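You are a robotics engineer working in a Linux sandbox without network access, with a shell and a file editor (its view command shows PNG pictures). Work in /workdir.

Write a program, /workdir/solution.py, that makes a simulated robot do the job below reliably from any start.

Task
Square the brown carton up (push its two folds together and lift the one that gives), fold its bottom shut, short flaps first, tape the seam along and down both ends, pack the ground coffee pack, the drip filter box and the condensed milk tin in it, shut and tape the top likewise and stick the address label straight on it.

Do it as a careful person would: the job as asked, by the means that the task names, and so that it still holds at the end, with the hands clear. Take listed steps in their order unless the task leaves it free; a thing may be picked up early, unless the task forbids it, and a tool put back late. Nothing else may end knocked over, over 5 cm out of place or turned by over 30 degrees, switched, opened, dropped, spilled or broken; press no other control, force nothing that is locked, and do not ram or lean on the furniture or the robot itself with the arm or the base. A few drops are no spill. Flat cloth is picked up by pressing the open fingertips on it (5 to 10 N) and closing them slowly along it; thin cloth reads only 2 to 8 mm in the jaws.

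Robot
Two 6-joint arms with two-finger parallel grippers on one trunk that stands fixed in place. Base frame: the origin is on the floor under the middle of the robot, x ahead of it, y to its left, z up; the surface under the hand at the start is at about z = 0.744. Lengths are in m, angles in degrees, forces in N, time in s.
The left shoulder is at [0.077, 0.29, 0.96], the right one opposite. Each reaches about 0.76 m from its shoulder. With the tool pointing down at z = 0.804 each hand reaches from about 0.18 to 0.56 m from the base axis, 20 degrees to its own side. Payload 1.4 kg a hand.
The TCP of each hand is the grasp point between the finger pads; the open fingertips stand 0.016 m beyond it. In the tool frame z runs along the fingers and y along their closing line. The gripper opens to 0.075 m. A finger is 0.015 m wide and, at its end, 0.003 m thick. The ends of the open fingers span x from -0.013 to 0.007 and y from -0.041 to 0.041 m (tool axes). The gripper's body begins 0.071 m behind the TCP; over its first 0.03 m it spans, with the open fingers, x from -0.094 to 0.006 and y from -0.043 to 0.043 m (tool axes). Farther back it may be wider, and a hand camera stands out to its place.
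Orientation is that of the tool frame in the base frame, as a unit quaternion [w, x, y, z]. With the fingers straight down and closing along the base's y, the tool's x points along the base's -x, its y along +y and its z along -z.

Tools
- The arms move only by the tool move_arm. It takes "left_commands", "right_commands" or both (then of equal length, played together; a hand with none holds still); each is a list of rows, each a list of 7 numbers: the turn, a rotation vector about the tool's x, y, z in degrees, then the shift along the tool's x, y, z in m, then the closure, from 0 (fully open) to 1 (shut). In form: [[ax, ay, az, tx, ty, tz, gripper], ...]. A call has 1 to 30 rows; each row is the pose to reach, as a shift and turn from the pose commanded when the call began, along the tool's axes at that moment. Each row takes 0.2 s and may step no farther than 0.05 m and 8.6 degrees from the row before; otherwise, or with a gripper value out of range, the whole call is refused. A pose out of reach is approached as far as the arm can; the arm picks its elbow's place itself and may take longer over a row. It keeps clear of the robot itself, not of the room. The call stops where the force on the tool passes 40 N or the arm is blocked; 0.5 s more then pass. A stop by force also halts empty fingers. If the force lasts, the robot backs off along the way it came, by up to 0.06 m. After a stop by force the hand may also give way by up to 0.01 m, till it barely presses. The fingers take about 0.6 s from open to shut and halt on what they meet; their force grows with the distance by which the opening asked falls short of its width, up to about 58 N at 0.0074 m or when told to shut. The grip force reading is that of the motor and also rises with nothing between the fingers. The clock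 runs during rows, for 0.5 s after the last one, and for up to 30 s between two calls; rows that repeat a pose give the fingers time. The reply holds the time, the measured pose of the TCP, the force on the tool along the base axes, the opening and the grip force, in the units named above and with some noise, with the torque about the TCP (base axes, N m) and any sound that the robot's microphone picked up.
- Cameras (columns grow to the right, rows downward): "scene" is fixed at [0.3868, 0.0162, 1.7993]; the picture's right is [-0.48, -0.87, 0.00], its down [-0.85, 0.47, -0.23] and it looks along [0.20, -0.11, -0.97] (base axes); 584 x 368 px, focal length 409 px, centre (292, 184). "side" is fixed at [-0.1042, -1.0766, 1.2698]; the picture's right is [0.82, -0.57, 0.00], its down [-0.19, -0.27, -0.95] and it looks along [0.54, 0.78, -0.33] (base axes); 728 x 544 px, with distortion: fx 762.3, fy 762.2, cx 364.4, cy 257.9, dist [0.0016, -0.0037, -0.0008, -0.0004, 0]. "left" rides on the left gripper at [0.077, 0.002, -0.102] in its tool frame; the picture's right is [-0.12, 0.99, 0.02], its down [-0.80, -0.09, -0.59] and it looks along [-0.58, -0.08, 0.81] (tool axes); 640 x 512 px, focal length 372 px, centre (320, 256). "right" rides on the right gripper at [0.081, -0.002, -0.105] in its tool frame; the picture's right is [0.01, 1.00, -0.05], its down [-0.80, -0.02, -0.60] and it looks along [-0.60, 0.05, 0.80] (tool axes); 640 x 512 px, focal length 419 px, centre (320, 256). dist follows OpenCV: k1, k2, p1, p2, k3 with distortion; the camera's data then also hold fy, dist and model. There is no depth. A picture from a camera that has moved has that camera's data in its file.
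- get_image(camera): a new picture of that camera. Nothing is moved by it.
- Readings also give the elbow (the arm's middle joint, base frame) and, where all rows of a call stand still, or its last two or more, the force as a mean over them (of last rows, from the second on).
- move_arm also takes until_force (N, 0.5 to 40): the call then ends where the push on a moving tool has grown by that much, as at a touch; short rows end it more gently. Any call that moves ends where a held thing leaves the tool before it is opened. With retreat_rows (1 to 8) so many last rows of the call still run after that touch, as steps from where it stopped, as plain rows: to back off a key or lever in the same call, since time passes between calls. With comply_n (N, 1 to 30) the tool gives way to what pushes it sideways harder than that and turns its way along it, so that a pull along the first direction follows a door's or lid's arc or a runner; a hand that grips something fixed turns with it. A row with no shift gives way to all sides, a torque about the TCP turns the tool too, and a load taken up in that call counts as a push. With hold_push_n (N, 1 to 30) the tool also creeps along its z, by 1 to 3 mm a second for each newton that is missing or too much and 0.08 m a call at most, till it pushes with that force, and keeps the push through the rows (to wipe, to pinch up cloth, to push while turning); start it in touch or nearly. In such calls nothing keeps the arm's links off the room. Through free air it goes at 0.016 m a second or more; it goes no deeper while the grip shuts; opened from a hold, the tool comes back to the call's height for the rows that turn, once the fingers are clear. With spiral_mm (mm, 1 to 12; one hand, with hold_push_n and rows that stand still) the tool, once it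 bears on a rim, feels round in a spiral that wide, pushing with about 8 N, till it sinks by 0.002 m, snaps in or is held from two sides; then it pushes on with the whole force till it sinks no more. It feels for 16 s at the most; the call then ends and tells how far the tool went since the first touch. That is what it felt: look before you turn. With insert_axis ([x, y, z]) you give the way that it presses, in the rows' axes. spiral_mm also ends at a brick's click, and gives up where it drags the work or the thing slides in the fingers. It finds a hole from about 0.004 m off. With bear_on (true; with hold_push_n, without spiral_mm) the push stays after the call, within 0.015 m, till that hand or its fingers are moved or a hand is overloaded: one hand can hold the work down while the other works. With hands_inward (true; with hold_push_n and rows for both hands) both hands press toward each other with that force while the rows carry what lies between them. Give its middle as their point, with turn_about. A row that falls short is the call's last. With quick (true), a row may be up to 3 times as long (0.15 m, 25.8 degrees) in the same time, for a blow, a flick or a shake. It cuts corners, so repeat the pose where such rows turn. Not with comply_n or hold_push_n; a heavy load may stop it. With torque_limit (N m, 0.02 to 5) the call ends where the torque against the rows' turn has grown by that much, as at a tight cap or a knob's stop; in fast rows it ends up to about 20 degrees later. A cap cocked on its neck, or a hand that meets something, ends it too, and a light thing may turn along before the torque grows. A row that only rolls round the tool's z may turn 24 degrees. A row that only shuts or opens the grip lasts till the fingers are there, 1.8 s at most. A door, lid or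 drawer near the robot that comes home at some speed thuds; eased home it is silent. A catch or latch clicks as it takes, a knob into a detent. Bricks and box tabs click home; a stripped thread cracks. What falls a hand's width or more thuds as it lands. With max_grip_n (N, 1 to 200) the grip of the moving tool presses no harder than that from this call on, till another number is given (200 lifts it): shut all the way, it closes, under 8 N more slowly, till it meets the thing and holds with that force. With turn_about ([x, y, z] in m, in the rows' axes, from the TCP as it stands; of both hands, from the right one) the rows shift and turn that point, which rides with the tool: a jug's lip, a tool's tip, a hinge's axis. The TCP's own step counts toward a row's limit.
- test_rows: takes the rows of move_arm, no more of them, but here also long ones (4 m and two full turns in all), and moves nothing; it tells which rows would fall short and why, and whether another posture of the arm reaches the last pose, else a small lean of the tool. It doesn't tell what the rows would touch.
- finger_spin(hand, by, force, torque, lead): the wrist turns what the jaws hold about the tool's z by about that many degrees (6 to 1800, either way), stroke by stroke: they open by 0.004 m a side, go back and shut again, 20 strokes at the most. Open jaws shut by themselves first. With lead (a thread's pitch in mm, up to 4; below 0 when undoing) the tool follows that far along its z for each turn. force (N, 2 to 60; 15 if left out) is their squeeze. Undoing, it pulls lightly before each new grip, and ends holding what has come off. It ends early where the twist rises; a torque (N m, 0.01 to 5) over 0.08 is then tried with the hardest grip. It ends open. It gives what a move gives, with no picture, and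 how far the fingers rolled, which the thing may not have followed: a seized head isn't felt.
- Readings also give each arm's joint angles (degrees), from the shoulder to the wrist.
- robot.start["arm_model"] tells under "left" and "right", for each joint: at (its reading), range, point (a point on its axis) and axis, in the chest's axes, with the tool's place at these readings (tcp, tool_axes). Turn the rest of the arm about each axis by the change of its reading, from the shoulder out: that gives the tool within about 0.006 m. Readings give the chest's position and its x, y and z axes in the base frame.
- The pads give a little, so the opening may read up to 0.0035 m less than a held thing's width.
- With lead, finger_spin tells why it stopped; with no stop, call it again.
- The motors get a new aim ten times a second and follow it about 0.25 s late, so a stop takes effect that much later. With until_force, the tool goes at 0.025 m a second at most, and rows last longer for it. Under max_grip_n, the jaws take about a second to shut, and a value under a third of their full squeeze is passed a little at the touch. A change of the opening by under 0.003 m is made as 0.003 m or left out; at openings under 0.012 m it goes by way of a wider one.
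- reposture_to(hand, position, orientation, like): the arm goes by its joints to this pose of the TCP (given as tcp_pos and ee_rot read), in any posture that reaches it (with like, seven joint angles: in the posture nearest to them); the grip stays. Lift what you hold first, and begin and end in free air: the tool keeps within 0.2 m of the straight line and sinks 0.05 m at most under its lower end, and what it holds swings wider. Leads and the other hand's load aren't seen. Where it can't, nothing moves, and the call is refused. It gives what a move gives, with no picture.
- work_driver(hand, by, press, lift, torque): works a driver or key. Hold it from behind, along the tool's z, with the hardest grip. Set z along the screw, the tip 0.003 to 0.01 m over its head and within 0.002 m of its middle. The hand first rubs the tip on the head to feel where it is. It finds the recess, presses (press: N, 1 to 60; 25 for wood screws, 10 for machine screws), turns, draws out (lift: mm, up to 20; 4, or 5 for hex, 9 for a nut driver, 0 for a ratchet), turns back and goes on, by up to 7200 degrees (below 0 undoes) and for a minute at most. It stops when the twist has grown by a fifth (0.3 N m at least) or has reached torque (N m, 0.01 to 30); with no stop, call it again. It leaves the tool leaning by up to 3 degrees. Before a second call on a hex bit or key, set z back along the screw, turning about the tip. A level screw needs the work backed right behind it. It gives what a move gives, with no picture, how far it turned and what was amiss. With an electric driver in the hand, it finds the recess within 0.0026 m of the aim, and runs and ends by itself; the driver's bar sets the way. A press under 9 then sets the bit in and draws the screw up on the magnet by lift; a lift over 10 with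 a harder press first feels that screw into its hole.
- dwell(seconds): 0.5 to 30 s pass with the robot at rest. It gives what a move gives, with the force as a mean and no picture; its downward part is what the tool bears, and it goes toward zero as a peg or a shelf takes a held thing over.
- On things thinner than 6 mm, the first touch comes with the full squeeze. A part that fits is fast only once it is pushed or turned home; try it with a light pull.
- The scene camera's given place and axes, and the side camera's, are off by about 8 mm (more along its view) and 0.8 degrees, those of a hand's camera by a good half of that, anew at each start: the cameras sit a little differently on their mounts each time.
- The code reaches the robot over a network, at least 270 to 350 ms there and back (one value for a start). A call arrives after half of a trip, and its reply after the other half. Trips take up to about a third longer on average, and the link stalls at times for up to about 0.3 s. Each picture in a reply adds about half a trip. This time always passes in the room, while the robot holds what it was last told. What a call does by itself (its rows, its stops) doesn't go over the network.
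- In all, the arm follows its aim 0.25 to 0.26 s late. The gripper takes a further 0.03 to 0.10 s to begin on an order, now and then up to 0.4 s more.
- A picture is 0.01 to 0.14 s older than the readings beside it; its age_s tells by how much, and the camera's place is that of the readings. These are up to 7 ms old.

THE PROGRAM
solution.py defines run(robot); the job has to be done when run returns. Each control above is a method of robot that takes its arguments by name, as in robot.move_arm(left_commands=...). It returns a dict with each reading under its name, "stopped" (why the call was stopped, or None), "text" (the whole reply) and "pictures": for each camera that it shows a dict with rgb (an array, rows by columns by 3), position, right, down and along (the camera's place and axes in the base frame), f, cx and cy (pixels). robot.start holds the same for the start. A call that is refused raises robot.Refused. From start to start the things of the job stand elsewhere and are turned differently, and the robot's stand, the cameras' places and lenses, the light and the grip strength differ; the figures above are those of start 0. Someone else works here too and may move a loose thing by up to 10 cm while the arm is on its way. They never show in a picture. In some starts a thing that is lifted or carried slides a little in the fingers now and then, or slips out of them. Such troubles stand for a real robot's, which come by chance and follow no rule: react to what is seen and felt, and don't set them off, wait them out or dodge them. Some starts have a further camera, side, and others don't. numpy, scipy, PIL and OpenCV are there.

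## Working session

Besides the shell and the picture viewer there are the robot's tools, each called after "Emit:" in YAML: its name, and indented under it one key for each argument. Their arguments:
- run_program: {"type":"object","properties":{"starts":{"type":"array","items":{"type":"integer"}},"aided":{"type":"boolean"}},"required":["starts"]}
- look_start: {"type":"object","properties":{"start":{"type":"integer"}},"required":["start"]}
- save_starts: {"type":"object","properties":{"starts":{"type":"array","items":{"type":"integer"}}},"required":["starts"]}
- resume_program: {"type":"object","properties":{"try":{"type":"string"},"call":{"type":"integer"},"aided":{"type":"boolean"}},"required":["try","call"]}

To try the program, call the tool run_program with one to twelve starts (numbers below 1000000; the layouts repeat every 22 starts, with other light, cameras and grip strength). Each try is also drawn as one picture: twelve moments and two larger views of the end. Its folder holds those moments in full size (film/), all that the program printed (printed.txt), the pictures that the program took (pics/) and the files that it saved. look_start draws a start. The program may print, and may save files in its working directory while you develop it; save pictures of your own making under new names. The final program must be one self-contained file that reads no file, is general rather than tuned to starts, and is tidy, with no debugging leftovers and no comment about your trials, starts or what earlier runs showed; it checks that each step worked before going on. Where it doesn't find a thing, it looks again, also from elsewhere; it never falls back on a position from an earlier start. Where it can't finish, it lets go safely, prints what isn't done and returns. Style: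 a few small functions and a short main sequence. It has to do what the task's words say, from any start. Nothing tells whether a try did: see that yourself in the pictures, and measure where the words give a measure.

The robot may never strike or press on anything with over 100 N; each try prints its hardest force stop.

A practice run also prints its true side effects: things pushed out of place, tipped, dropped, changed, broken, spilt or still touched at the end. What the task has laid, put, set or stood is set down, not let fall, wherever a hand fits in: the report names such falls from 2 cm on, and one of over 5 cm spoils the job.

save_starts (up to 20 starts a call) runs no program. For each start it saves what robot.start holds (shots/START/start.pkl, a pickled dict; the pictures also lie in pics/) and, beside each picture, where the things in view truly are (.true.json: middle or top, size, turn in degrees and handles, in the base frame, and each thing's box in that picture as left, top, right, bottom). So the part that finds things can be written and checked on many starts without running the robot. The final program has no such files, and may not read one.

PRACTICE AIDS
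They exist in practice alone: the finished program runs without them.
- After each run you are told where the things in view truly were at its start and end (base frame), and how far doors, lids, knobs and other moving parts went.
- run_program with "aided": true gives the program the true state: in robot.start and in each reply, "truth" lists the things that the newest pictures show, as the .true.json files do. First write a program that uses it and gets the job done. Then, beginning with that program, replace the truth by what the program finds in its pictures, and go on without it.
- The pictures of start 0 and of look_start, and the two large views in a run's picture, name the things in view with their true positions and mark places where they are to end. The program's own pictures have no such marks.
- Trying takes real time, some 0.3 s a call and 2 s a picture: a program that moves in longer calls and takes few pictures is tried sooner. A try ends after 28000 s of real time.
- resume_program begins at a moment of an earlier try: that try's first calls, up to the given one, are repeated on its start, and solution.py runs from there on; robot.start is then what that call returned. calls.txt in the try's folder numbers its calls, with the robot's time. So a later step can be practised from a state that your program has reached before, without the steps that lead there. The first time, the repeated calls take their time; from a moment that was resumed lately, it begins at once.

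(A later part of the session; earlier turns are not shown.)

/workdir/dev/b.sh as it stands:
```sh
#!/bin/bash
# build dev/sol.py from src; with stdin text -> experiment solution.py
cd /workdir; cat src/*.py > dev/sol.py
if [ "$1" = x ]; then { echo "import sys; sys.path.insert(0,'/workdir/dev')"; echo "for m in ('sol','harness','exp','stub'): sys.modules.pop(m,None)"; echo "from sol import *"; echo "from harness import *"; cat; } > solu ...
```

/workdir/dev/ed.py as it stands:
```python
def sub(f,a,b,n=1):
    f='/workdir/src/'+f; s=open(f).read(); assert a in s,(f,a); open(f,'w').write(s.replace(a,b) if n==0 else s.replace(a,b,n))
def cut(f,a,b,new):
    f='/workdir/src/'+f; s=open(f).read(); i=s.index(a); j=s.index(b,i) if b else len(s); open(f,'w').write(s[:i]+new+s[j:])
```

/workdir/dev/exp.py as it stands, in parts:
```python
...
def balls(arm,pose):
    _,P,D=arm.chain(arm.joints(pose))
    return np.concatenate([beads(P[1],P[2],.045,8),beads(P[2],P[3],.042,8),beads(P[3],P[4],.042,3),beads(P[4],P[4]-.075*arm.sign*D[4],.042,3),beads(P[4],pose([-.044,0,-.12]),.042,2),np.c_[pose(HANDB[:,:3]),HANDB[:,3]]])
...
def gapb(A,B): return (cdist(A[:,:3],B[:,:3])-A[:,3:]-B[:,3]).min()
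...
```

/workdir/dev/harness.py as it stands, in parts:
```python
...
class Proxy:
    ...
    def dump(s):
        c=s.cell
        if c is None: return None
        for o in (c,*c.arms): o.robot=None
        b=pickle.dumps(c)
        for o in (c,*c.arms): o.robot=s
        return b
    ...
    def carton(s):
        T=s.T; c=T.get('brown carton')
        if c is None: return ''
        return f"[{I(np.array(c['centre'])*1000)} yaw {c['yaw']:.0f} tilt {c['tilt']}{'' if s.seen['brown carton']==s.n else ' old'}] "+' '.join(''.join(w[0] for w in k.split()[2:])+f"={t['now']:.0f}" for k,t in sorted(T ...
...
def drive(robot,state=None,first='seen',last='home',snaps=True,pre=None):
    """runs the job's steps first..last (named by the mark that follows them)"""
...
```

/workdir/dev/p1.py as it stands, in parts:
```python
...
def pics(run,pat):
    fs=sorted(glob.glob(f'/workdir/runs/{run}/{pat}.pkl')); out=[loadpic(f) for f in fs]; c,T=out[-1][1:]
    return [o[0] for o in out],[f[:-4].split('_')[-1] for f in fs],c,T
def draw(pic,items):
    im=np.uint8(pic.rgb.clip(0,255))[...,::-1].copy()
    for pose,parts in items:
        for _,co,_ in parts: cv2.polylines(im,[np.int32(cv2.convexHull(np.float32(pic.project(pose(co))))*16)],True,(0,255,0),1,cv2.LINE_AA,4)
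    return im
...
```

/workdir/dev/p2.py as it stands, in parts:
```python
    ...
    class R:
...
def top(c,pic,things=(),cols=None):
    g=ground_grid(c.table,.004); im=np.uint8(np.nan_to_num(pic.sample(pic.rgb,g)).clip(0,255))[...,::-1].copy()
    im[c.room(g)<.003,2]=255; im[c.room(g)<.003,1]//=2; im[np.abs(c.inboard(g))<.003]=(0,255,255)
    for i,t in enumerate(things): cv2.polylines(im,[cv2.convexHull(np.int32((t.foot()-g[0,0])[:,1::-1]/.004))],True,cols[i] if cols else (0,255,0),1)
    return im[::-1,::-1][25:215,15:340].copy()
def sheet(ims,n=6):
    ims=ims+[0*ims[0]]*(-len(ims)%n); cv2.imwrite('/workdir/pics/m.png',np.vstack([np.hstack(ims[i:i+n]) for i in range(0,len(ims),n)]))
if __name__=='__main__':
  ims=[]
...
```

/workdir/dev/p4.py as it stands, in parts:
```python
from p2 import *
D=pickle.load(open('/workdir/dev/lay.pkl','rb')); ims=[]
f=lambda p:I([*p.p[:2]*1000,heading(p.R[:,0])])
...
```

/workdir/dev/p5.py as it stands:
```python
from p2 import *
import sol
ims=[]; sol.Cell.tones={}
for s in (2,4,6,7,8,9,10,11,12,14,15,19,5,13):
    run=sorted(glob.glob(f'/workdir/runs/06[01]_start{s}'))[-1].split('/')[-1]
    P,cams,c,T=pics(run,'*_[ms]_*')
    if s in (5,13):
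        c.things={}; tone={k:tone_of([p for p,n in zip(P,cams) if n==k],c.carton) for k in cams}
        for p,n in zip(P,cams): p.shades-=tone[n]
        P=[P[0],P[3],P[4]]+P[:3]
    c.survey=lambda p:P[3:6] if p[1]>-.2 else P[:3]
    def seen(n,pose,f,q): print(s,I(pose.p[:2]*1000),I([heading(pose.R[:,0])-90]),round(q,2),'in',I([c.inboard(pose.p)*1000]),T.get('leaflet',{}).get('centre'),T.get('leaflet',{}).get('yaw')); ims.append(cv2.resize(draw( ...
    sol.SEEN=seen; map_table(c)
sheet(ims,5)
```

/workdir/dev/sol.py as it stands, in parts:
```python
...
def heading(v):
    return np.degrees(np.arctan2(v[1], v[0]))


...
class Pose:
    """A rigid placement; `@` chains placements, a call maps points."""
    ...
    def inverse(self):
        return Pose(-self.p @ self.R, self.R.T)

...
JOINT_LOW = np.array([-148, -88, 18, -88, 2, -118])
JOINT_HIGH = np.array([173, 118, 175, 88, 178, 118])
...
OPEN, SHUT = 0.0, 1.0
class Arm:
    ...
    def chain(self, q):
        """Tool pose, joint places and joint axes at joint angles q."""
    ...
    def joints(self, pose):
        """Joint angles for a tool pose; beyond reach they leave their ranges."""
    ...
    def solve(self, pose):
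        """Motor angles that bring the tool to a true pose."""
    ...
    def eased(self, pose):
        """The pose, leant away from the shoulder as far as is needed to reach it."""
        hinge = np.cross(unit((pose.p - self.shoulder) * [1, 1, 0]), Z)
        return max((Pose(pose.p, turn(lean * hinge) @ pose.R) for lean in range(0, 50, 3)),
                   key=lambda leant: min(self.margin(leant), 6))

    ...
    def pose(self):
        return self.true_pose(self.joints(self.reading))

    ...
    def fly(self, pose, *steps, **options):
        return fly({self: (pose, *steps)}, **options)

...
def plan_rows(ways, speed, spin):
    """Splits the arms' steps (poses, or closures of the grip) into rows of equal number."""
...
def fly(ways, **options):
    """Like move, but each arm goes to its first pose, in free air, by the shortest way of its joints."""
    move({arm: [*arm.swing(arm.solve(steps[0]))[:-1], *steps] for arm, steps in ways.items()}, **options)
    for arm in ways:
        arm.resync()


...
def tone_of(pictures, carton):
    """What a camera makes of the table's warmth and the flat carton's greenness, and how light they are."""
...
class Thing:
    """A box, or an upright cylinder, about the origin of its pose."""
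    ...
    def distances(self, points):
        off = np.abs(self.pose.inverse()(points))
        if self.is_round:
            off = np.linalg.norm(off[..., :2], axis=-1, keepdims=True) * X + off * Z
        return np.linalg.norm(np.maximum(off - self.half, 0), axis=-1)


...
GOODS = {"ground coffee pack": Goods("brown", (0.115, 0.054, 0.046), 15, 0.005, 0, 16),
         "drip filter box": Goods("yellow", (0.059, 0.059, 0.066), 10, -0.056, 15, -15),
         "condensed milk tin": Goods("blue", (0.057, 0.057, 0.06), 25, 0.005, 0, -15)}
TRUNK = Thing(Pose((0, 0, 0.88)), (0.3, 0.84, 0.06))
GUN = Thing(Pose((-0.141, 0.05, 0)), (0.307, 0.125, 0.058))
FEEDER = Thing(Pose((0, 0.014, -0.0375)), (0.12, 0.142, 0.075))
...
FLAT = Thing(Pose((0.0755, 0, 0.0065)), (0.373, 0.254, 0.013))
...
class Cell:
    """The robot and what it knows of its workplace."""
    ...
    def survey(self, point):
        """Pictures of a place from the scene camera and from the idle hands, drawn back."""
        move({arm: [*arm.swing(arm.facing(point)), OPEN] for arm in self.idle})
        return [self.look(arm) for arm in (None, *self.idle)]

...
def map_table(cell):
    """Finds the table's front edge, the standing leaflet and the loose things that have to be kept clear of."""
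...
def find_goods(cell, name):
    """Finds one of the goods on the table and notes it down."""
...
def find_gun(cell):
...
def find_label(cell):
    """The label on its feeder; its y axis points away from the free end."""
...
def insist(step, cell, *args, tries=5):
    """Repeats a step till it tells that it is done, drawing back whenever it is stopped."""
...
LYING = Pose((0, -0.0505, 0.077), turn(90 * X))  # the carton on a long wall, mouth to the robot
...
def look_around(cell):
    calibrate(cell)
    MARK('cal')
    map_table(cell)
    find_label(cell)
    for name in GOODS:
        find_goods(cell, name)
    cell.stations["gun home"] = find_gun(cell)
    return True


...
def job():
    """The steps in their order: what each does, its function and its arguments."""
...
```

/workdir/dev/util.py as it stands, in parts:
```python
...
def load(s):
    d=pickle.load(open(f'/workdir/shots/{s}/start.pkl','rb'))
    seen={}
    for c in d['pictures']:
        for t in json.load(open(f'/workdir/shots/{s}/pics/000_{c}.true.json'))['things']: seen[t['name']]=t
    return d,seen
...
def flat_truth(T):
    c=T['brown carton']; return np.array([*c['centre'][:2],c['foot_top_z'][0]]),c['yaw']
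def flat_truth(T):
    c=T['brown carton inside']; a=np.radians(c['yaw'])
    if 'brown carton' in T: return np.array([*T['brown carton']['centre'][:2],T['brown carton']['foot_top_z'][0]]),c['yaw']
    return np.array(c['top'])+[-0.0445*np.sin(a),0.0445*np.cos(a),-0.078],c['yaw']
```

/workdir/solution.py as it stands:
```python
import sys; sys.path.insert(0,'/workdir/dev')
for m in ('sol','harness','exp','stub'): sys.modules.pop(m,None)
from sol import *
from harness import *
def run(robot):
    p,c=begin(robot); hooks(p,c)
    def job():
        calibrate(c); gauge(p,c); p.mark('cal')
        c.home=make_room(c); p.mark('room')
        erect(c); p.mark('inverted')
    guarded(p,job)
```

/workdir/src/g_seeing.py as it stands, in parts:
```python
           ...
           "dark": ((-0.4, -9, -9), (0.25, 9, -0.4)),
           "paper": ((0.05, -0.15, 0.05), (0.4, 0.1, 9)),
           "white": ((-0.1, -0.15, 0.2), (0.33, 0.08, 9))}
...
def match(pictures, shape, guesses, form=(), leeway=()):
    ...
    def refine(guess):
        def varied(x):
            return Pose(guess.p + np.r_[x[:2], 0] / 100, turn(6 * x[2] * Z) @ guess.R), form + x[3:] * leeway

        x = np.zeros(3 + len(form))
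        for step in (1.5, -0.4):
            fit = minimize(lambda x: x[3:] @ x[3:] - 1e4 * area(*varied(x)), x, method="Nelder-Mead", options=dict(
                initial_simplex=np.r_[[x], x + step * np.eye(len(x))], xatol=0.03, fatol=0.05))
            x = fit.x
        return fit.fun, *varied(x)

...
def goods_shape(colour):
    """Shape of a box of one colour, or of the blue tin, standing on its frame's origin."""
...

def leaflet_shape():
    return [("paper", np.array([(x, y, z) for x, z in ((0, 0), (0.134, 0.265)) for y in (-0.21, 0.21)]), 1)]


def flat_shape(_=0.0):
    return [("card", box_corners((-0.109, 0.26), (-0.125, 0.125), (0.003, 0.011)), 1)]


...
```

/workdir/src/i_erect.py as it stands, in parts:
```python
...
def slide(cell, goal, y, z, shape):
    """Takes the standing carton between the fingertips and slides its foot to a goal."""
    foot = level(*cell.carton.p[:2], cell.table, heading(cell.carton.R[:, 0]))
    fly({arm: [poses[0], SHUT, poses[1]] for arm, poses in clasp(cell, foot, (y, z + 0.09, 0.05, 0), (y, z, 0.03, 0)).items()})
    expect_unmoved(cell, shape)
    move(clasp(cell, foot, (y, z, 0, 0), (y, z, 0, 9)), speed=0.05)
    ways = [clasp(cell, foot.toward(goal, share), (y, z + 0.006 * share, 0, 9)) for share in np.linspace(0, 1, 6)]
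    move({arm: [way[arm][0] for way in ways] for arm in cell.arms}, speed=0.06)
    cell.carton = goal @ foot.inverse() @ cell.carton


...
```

```bash
cd /workdir/dev && cat > p3.py <<'E'
from p2 import *
import sol
def state(s):
    run=sorted(r for r in glob.glob('/workdir/runs/06[013]_start*') if int(r.split('start')[1])%22==s)[-1].split('/')[-1]
    P,cams,c,T=pics(run,'*_[ms]_*')
    if run<'061':
        tone={k:tone_of([p for p,n in zip(P,cams) if n==k],c.carton) for k in cams}
        for p,n in zip(P,cams): p.shades-=tone[n]
        P=[P[0],P[3],P[4]]+P[:3]
    c.things={'carton':FLAT.at(c.carton)}; c.fixtures=[TRUNK]; c.stations={}; c.slant=dict(front=0,back=0)
    c.survey=lambda p:P[3:6] if p[1]>-.2 else P[:3]
    map_table(c); c.stations['gun home']=find_gun(c); find_label(c)
    for n in GOODS:
        try: t=find_goods(c,n)
        except Failed: print(s,n,"FAIL"); continue
        e=np.linalg.norm(t.pose.p-T[n]['centre']-c.carton.p+flat_truth(T)[0])
        if e>.007: print(s,n,e)
    del c.survey
    for o in (c,*c.arms): o.robot=None
    return c,T,P[0]
if __name__=='__main__':
    sol.Cell.tones={}
    from multiprocessing import Pool
    S=sorted({int(r.split('start')[1])%22 for r in glob.glob('/workdir/runs/06[013]_start*')})
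    D={s:state(s) for s in S}; pickle.dump(D,open('/workdir/dev/lay.pkl','wb'))
    sheet([cv2.putText(top(c,pic,c.things.values()),str(s),(3,185),0,0.7,(0,255,0),2) for s,(c,T,pic) in D.items()])
E
cat > dry2.py <<'E'
"""whole job on an ideal robot and world; prints the worst margins by step"""
from p2 import *
import sol; from exp import balls,gapb
REC=[]
def fmove(ways,speed=.18,spin=36,**o):
    import traceback
    fn=[f for f in traceback.extract_stack() if f.filename.endswith('sol.py') and f.name not in('go','fly','settle','lift')][-1]
    for row in plan_rows(ways,.18,36):
        for a in ways:
            a.aim,a.grip=row[a]; a.wanted=np.clip(a.solve(a.aim),JOINT_LOW,JOINT_HIGH); a.reading=a.command=a.chain(a.wanted)[0]; a.gap=.003 if fn.name=='pinch' else .055
        REC.append((f'{fn.name}:{fn.lineno}',{x:x.aim for x in a.pair},list(ways)))
    return 'rip'
sol.move=fmove; sol.expect_unmoved=lambda *a:None; sol.span=lambda c:.355; sol.Cell.look=lambda *a:None
W={}
sol.match=lambda pics,shape,g,*a:(g[0][0],(),W.get('q',1))
def fcarton(c,shape,*g):
    c.survey(c.carton.p)
    if W.pop('no',0): return False
    if g: c.carton=g[0]
    k=shape()[0][1]; c.things['carton']=Thing(c.carton@Pose((k.min(0)+k.max(0))/2),np.ptp(k,axis=0)); return True
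sol.find_carton=fcarton
def seen(c,k,f): c.survey(c.things[k].pose.p); return f(c.things[k])
sol.find_goods=lambda c,n:seen(c,n,lambda t:t); sol.find_gun=lambda c:seen(c,'gun',lambda t:t.pose@GUN.pose.inverse()); sol.find_label=lambda c:seen(c,'feeder',lambda t:t.pose@FEEDER.pose.inverse())
f=lambda p:I([*p.p[:2]*1000,heading(p.R[:,0])])
def wrapf(name,after):
    o=getattr(sol,name)
    def g(*a): r=o(*a); after(r,*a); return r
    g.__name__=name; setattr(sol,name,g)
OUT=[]
def a1(r,c,st): c.things['gun']=GUN.at(c.stations[st])
wrapf('bring_gun',a1)
def a2(r,c,n,w): W['shift']=r; OUT.append(n[:4]+(':NONE' if not r[0] else ':'+r[0].side[0]+f(r[2])))
wrapf('plan_shift',a2)
def a3(r,c,n,w):
    if r: c.things[n].pose=W['shift'][2]
wrapf('shift_goods',a3)
def a4(r,c,g): c.carton=g
wrapf('drag_flat',a4)
wrapf('plan_squaring',lambda r,c:OUT.append(f'flat {f(r[0])} m{r[1]:.2f}'))
wrapf('plan_gun_rest',lambda r,*a:OUT.append(f'rest {f(GUN.at(r[0]).pose)} m{r[1]:.2f}'))
wrapf('slide',lambda r,c,g,y,*a:y or OUT.append('slide '+f(g)))
sol.NOTE=lambda k,*a:OUT.append(f'{k} {a[-1]:.2f}') if k in('raising','label grip') and a[-1]<.3 else k=='STOPPED' and OUT.append(f'STOP {a}')
def worst(c):
    w={}
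    def up(k,v,lim,at):
        if v<lim: w[k]=min(w.get(k,(9e9,)),(round(v),at))
    for at,poses,moving in REC:
        B={a:balls(a,a.chain(np.clip(a.joints(p),JOINT_LOW,JOINT_HIGH))[0]) for a,p in poses.items()}
        up('arms',gapb(*B.values())*1000,-8,at)
        for a in moving:
            q=a.joints(poses[a]); m=np.minimum(q-JOINT_LOW,JOINT_HIGH-q); up(f'{a.side[0]}q{m.argmin()}',m.min(),-1,at)
            for k,t,lim in [('trunk',TRUNK,-14)]+[('leaf',t,-8) for t in c.fixtures[1:]]+[('feed',c.things['feeder'],-12)]: up(a.side[0]+k,(t.distances(B[a][8:-2,:3])-B[a][8:-2,3]).min()*1000,lim,at)
    REC.clear(); return ' '.join(f'{k}{v}@{at}' for k,(v,at) in w.items())
def go(s):
    c,T,pic=pickle.load(open('/workdir/dev/lay.pkl','rb'))[s]; OUT.clear(); t=time.time()
    for n,(_,step,*args) in list(zip(NAMES,sol.job()))[1:]:
      try:
        if n=='tube': W['no']=1; step(c,*args); c.carton=c.carton@Pose(-.04*X)@LYING
        elif n in('inverted','upright'): step(c,*args); c.carton=c.stations[args[0]]+args[1]*Z
        elif n=='lying': step(c); c.carton=c.stations['tip']@Pose(.024*Y)@LYING
        elif n=='label': W['q']=0; step(c); W['q']=1
        else: insist(step,c,*args)
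      except Failed as e: OUT.append(f'FAILED {e}')
      w=worst(c)
      if w: OUT.append(f'[{n}: {w}]')
    return f'{s} ({time.time()-t:.0f}s) '+'; '.join(OUT)
if __name__=='__main__':
    from multiprocessing import Pool
    for r in Pool(4).map(go,[int(x) for x in sys.argv[1:]] or list(pickle.load(open('/workdir/dev/lay.pkl','rb')))): print(r)
E
nproc; python3 p3.py; time OMP_NUM_THREADS=1 python3 dry2.py 2 19 12
```

```text
2
4 condensed milk tin 0.008698322964385835
7 ground coffee pack 0.460416648774782
9 condensed milk tin 0.007592048705527641
19 ground coffee pack 0.00803840256260464
19 drip filter box 0.011852012418611642
2 (23s) rest 550,-500,40 m0.70; flat 430,-100,-112 m0.24; drip:l435,200,160; raising 0.24; [lying: rq3-16@slide:1336]; grou:l385,-50,40; drip:l360,100,160; cond:l360,-50,0; slide 400,-140,-90; [way: rq3-28@slide:1336]
19 (17s) rest 600,-450,40 m0.66; flat 470,-100,-96 m0.51; [lying: rq3-15@slide:1336]; grou:l385,0,100; drip:l385,-50,0; [tin: rq3-9@pick:998 rq2-9@pick:998]; slide 460,-120,-90; [way: rq3-27@slide:1336]
12 (23s) rest 175,-500,-10 m0.71; flat 410,-100,-112 m0.23; drip:l560,175,100; cond:l635,225,120; raising 0.27; [lying: rq3-17@slide:1336 rleaf-15@slide:1336]; grou:l360,-50,40; drip:l360,-50,120; cond:l360,-50,40; [tin: lq2-1@pick:998]
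real	0m23.346s
user	0m45.522s
sys	0m0.182s
```

```bash
cd /workdir/dev && python3 - <<'E'
from p2 import *
D=pickle.load(open('lay.pkl','rb')); c,T,pic=D[7]
P,cams,_,_=pics('061_start7','*_m_*')
L=c.fixtures[1].pose@LEAFLET.pose.inverse(); t=c.things['ground coffee pack']
print(t.pose.p)
sheet([cv2.resize(draw(p,[(L,leaflet_shape()),(t.pose-t.half*Z,goods_shape('brown')(*2*t.half))]),(480,340)) for p in (P[0],P[4],P[5])],3)
E
```

```text
[ 0.91  -0.042  0.802]
```

View /workdir/pics/m.png

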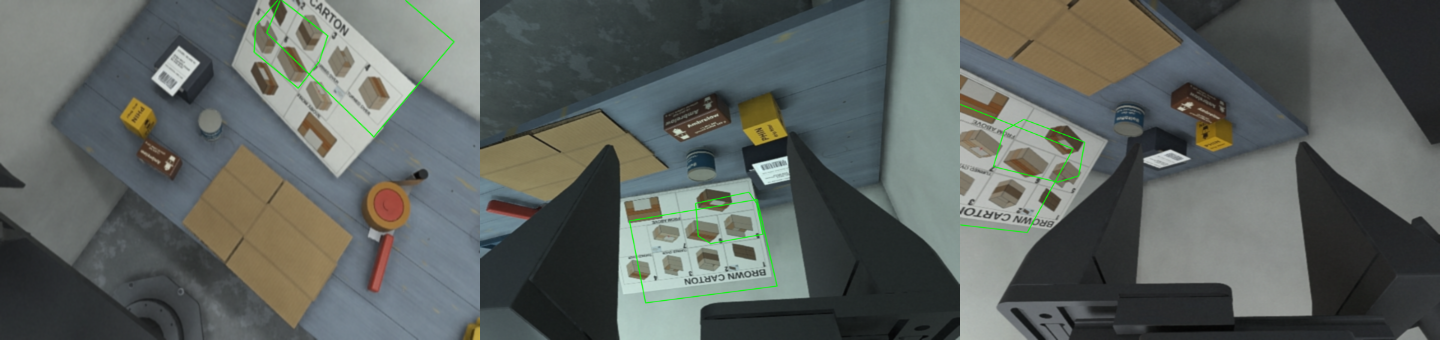

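```bash
cd /workdir/dev && python3 - <<'E'
from ed import *
sub('g_seeing.py','"paper": ((0.05, -0.15, 0.05)','"paper": ((0.04, -0.15, 0.13)')
cut('g_seeing.py','def leaflet_shape','def flat_shape','''def leaflet_shape():
    """The leaning sheet, and the bare table before it."""
    return [("paper", np.array([(x, y, z) for x, z in ((0, 0), end) for y in (-0.21, 0.21)]), weight)
            for end, weight in (((0.134, 0.265), 1), ((-0.06, 0), -1))]


''')
sub('g_seeing.py','x[3:] @ x[3:] - 1e4','sum(x[3:] ** 2 + (x[3:] / 2) ** 8) - 1e4')
sub('i_erect.py','fly({arm: [poses[0], SHUT, poses[1]]','fly({arm: [arm.eased(poses[0]), SHUT, poses[1]]')
E
./b.sh; python3 p5.py | tr '\n' ';' | sed 's/None None//g'; python3 p3.py; sed -i 's/Pool(4)/Pool(2)/' dry2.py;  OMP_NUM_THREADS=1 python3 dry2.py
```

```text
2 855,-178 -93 0.89 in 565 ;4 condensed milk tin 0.008698322964385835
9 condensed milk tin 0.007592048705527641
19 ground coffee pack 0.007950011819769107
19 drip filter box 0.011852012418611642
19 condensed milk tin 0.007031181450812623
0 (12s) rest 550,-550,30 m0.59; flat 410,-180,-96 m0.50; [lying: rq5-4@slide:1338 rq3-4@tip_over:1357]; grou:l460,-50,160; cond:l435,-25,0
1 (14s) rest 550,-550,30 m0.75; flat 410,-200,-96 m0.40; [lying: rq5-4@slide:1338 rq3-4@tip_over:1357]; grou:r510,-100,-60; drip:l435,-25,40; cond:l410,-50,0
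2 (17s) rest 550,-500,40 m0.70; flat 430,-100,-112 m0.24; drip:l435,200,160; raising 0.24; [lying: rq5-4@slide:1338 rq3-3@tip_over:1357]; grou:l385,-50,40; drip:l360,100,160; cond:l360,-50,0; slide 400,-140,-90; [way: rq5-6@slide:1338]
4 (16s) rest 450,-525,20 m0.73; flat 390,-120,-112 m0.28; drip:l410,175,120; [lying: rq3-5@slide:1338]; drip:l335,-50,40; cond:l335,-75,0
5 (15s) rest 175,-550,-20 m0.74; flat 410,-160,-104 m0.25; grou:l585,175,40; [lying: rq5-4@slide:1338 rq3-5@tip_over:1357]; [upright: rq3-1@survey:678]; grou:l410,-25,40; drip:l410,-50,40; cond:l410,-25,160
6 (17s) rest 400,-525,20 m0.72; flat 410,-140,-112 m0.27; raising 0.27; [lying: rq3-5@slide:1338]; [upright: rq3-3@survey:678]; grou:l360,-50,20; drip:l335,-75,40; cond:l335,-75,60; slide 420,-160,-70; [way: rq3-6@slide:1338 rq5-4@slide:1338]
7 (13s) rest 550,-550,30 m0.65; flat 430,-180,-96 m0.49; [lying: rq5-4@slide:1338 rq3-5@tip_over:1357]; [upright: rq3-1@survey:678]; grou:l460,-25,100; drip:l460,0,140; cond:l460,-50,0
8 (16s) rest 550,-600,20 m-0.11; flat 410,-140,-104 m0.30; drip:l660,200,160; [tube: lfeed-16@arc:1287]; [lying: rq5-4@slide:1338 rq3-4@tip_over:1357]; grou:l460,-25,120; drip:l435,-50,120; cond:l435,-25,60
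9 (19s) rest 425,-525,20 m0.63; flat 410,-120,-112 m0.30; grou:l410,200,80; [lying: rq3-9@slide:1338]; [upright: rq3-3@survey:678]; grou:l385,-50,60; drip:l385,-25,40; cond:l385,-50,0; [tin: rq3-1@pick:1000]; slide 420,-100,-100; [way: rq3-11@slide:1338]
10 (18s) rest 600,-425,40 m0.31; flat 430,-40,-112 m0.38; [tube: lq3-2@raise_walls:1298]; [lying: rq3-4@slide:1338]; [upright: rq3-2@survey:678]; grou:l360,-50,20; drip:l335,-50,0; cond:l335,-50,100; slide 460,-80,-100; [way: rq3-6@slide:1338 rq5-4@slide:1338]
11 (18s) rest 475,-525,30 m0.66; flat 430,-80,-112 m0.28; drip:l560,275,0; [room: arms-25@drag_flat:1244]; [lying: rq5-4@slide:1338 rq3-2@tip_over:1357]; grou:l435,-25,0; drip:l410,-25,120; cond:l410,-50,40; slide 420,-140,-80; [way: rq5-7@slide:1338]
12 (16s) rest 175,-500,-10 m0.71; flat 410,-100,-112 m0.23; drip:l560,175,100; cond:l635,225,120; raising 0.27; [lying: rq3-5@slide:1338]; grou:l360,-50,40; drip:l360,-50,120; cond:l360,-50,40; [tin: lq2-1@pick:1000]
13 (25s) rest 150,-625,-40 m-0.04; flat 410,-100,-112 m0.23; grou:l535,175,60; cond:l585,275,60; [room: rtrunk-22@drag_flat:1244]; [bottom: rq5-3@fetch_gun:1524]; [lying: rq3-8@slide:1338]; grou:l360,-50,40; drip:l310,-100,60; cond:l360,-50,140; [tin: lq2-4@set_down:1025]; [top: rq5-3@let_go:1016]
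14 (16s) rest 550,-575,30 m0.67; flat 430,-220,-96 m0.27; raising 0.27; [lying: rq3-3@slide:1338]; grou:l435,-25,60; drip:l435,-50,20; cond:l435,-25,160; [tin: lq3-7@pick:1000]
15 (15s) rest 500,-525,30 m0.61; flat 430,-120,-112 m0.56; [tube: lq3-2@square_up:1262 lq2-7@square_up:1262]; [lying: rq5-4@slide:1338 rq3-5@tip_over:1357]; [upright: rq3-1@survey:678]; grou:l410,0,60; drip:l410,-50,40; cond:l385,-50,0; slide 420,-80,-100; [way: rq5-6@slide:1338]
19 (12s) rest 600,-450,40 m0.66; flat 470,-100,-96 m0.51; [lying: rq3-3@slide:1338]; grou:l385,0,100; drip:l385,-50,0; [tin: rq3-9@pick:1000 rq2-9@pick:1000]; slide 460,-120,-90; [way: rq3-5@slide:1338 rq5-5@slide:1338]Traceback (most recent call last):
  File "/workdir/dev/p5.py", line 13, in <module>
    sol.SEEN=seen; map_table(c)
                   ~~~~~~~~~^^^
  File "/workdir/dev/sol.py", line 747, in map_table
    cell.fixtures.append(LEAFLET.at(leaflet))
    ^^^^^^^^^^^^^
AttributeError: 'Cell' object has no attribute 'fixtures'
```

```bash
cd /workdir
dev/b.sh x <<'E'
def run(robot): drive(robot)
E
```

```text
(no output)
```

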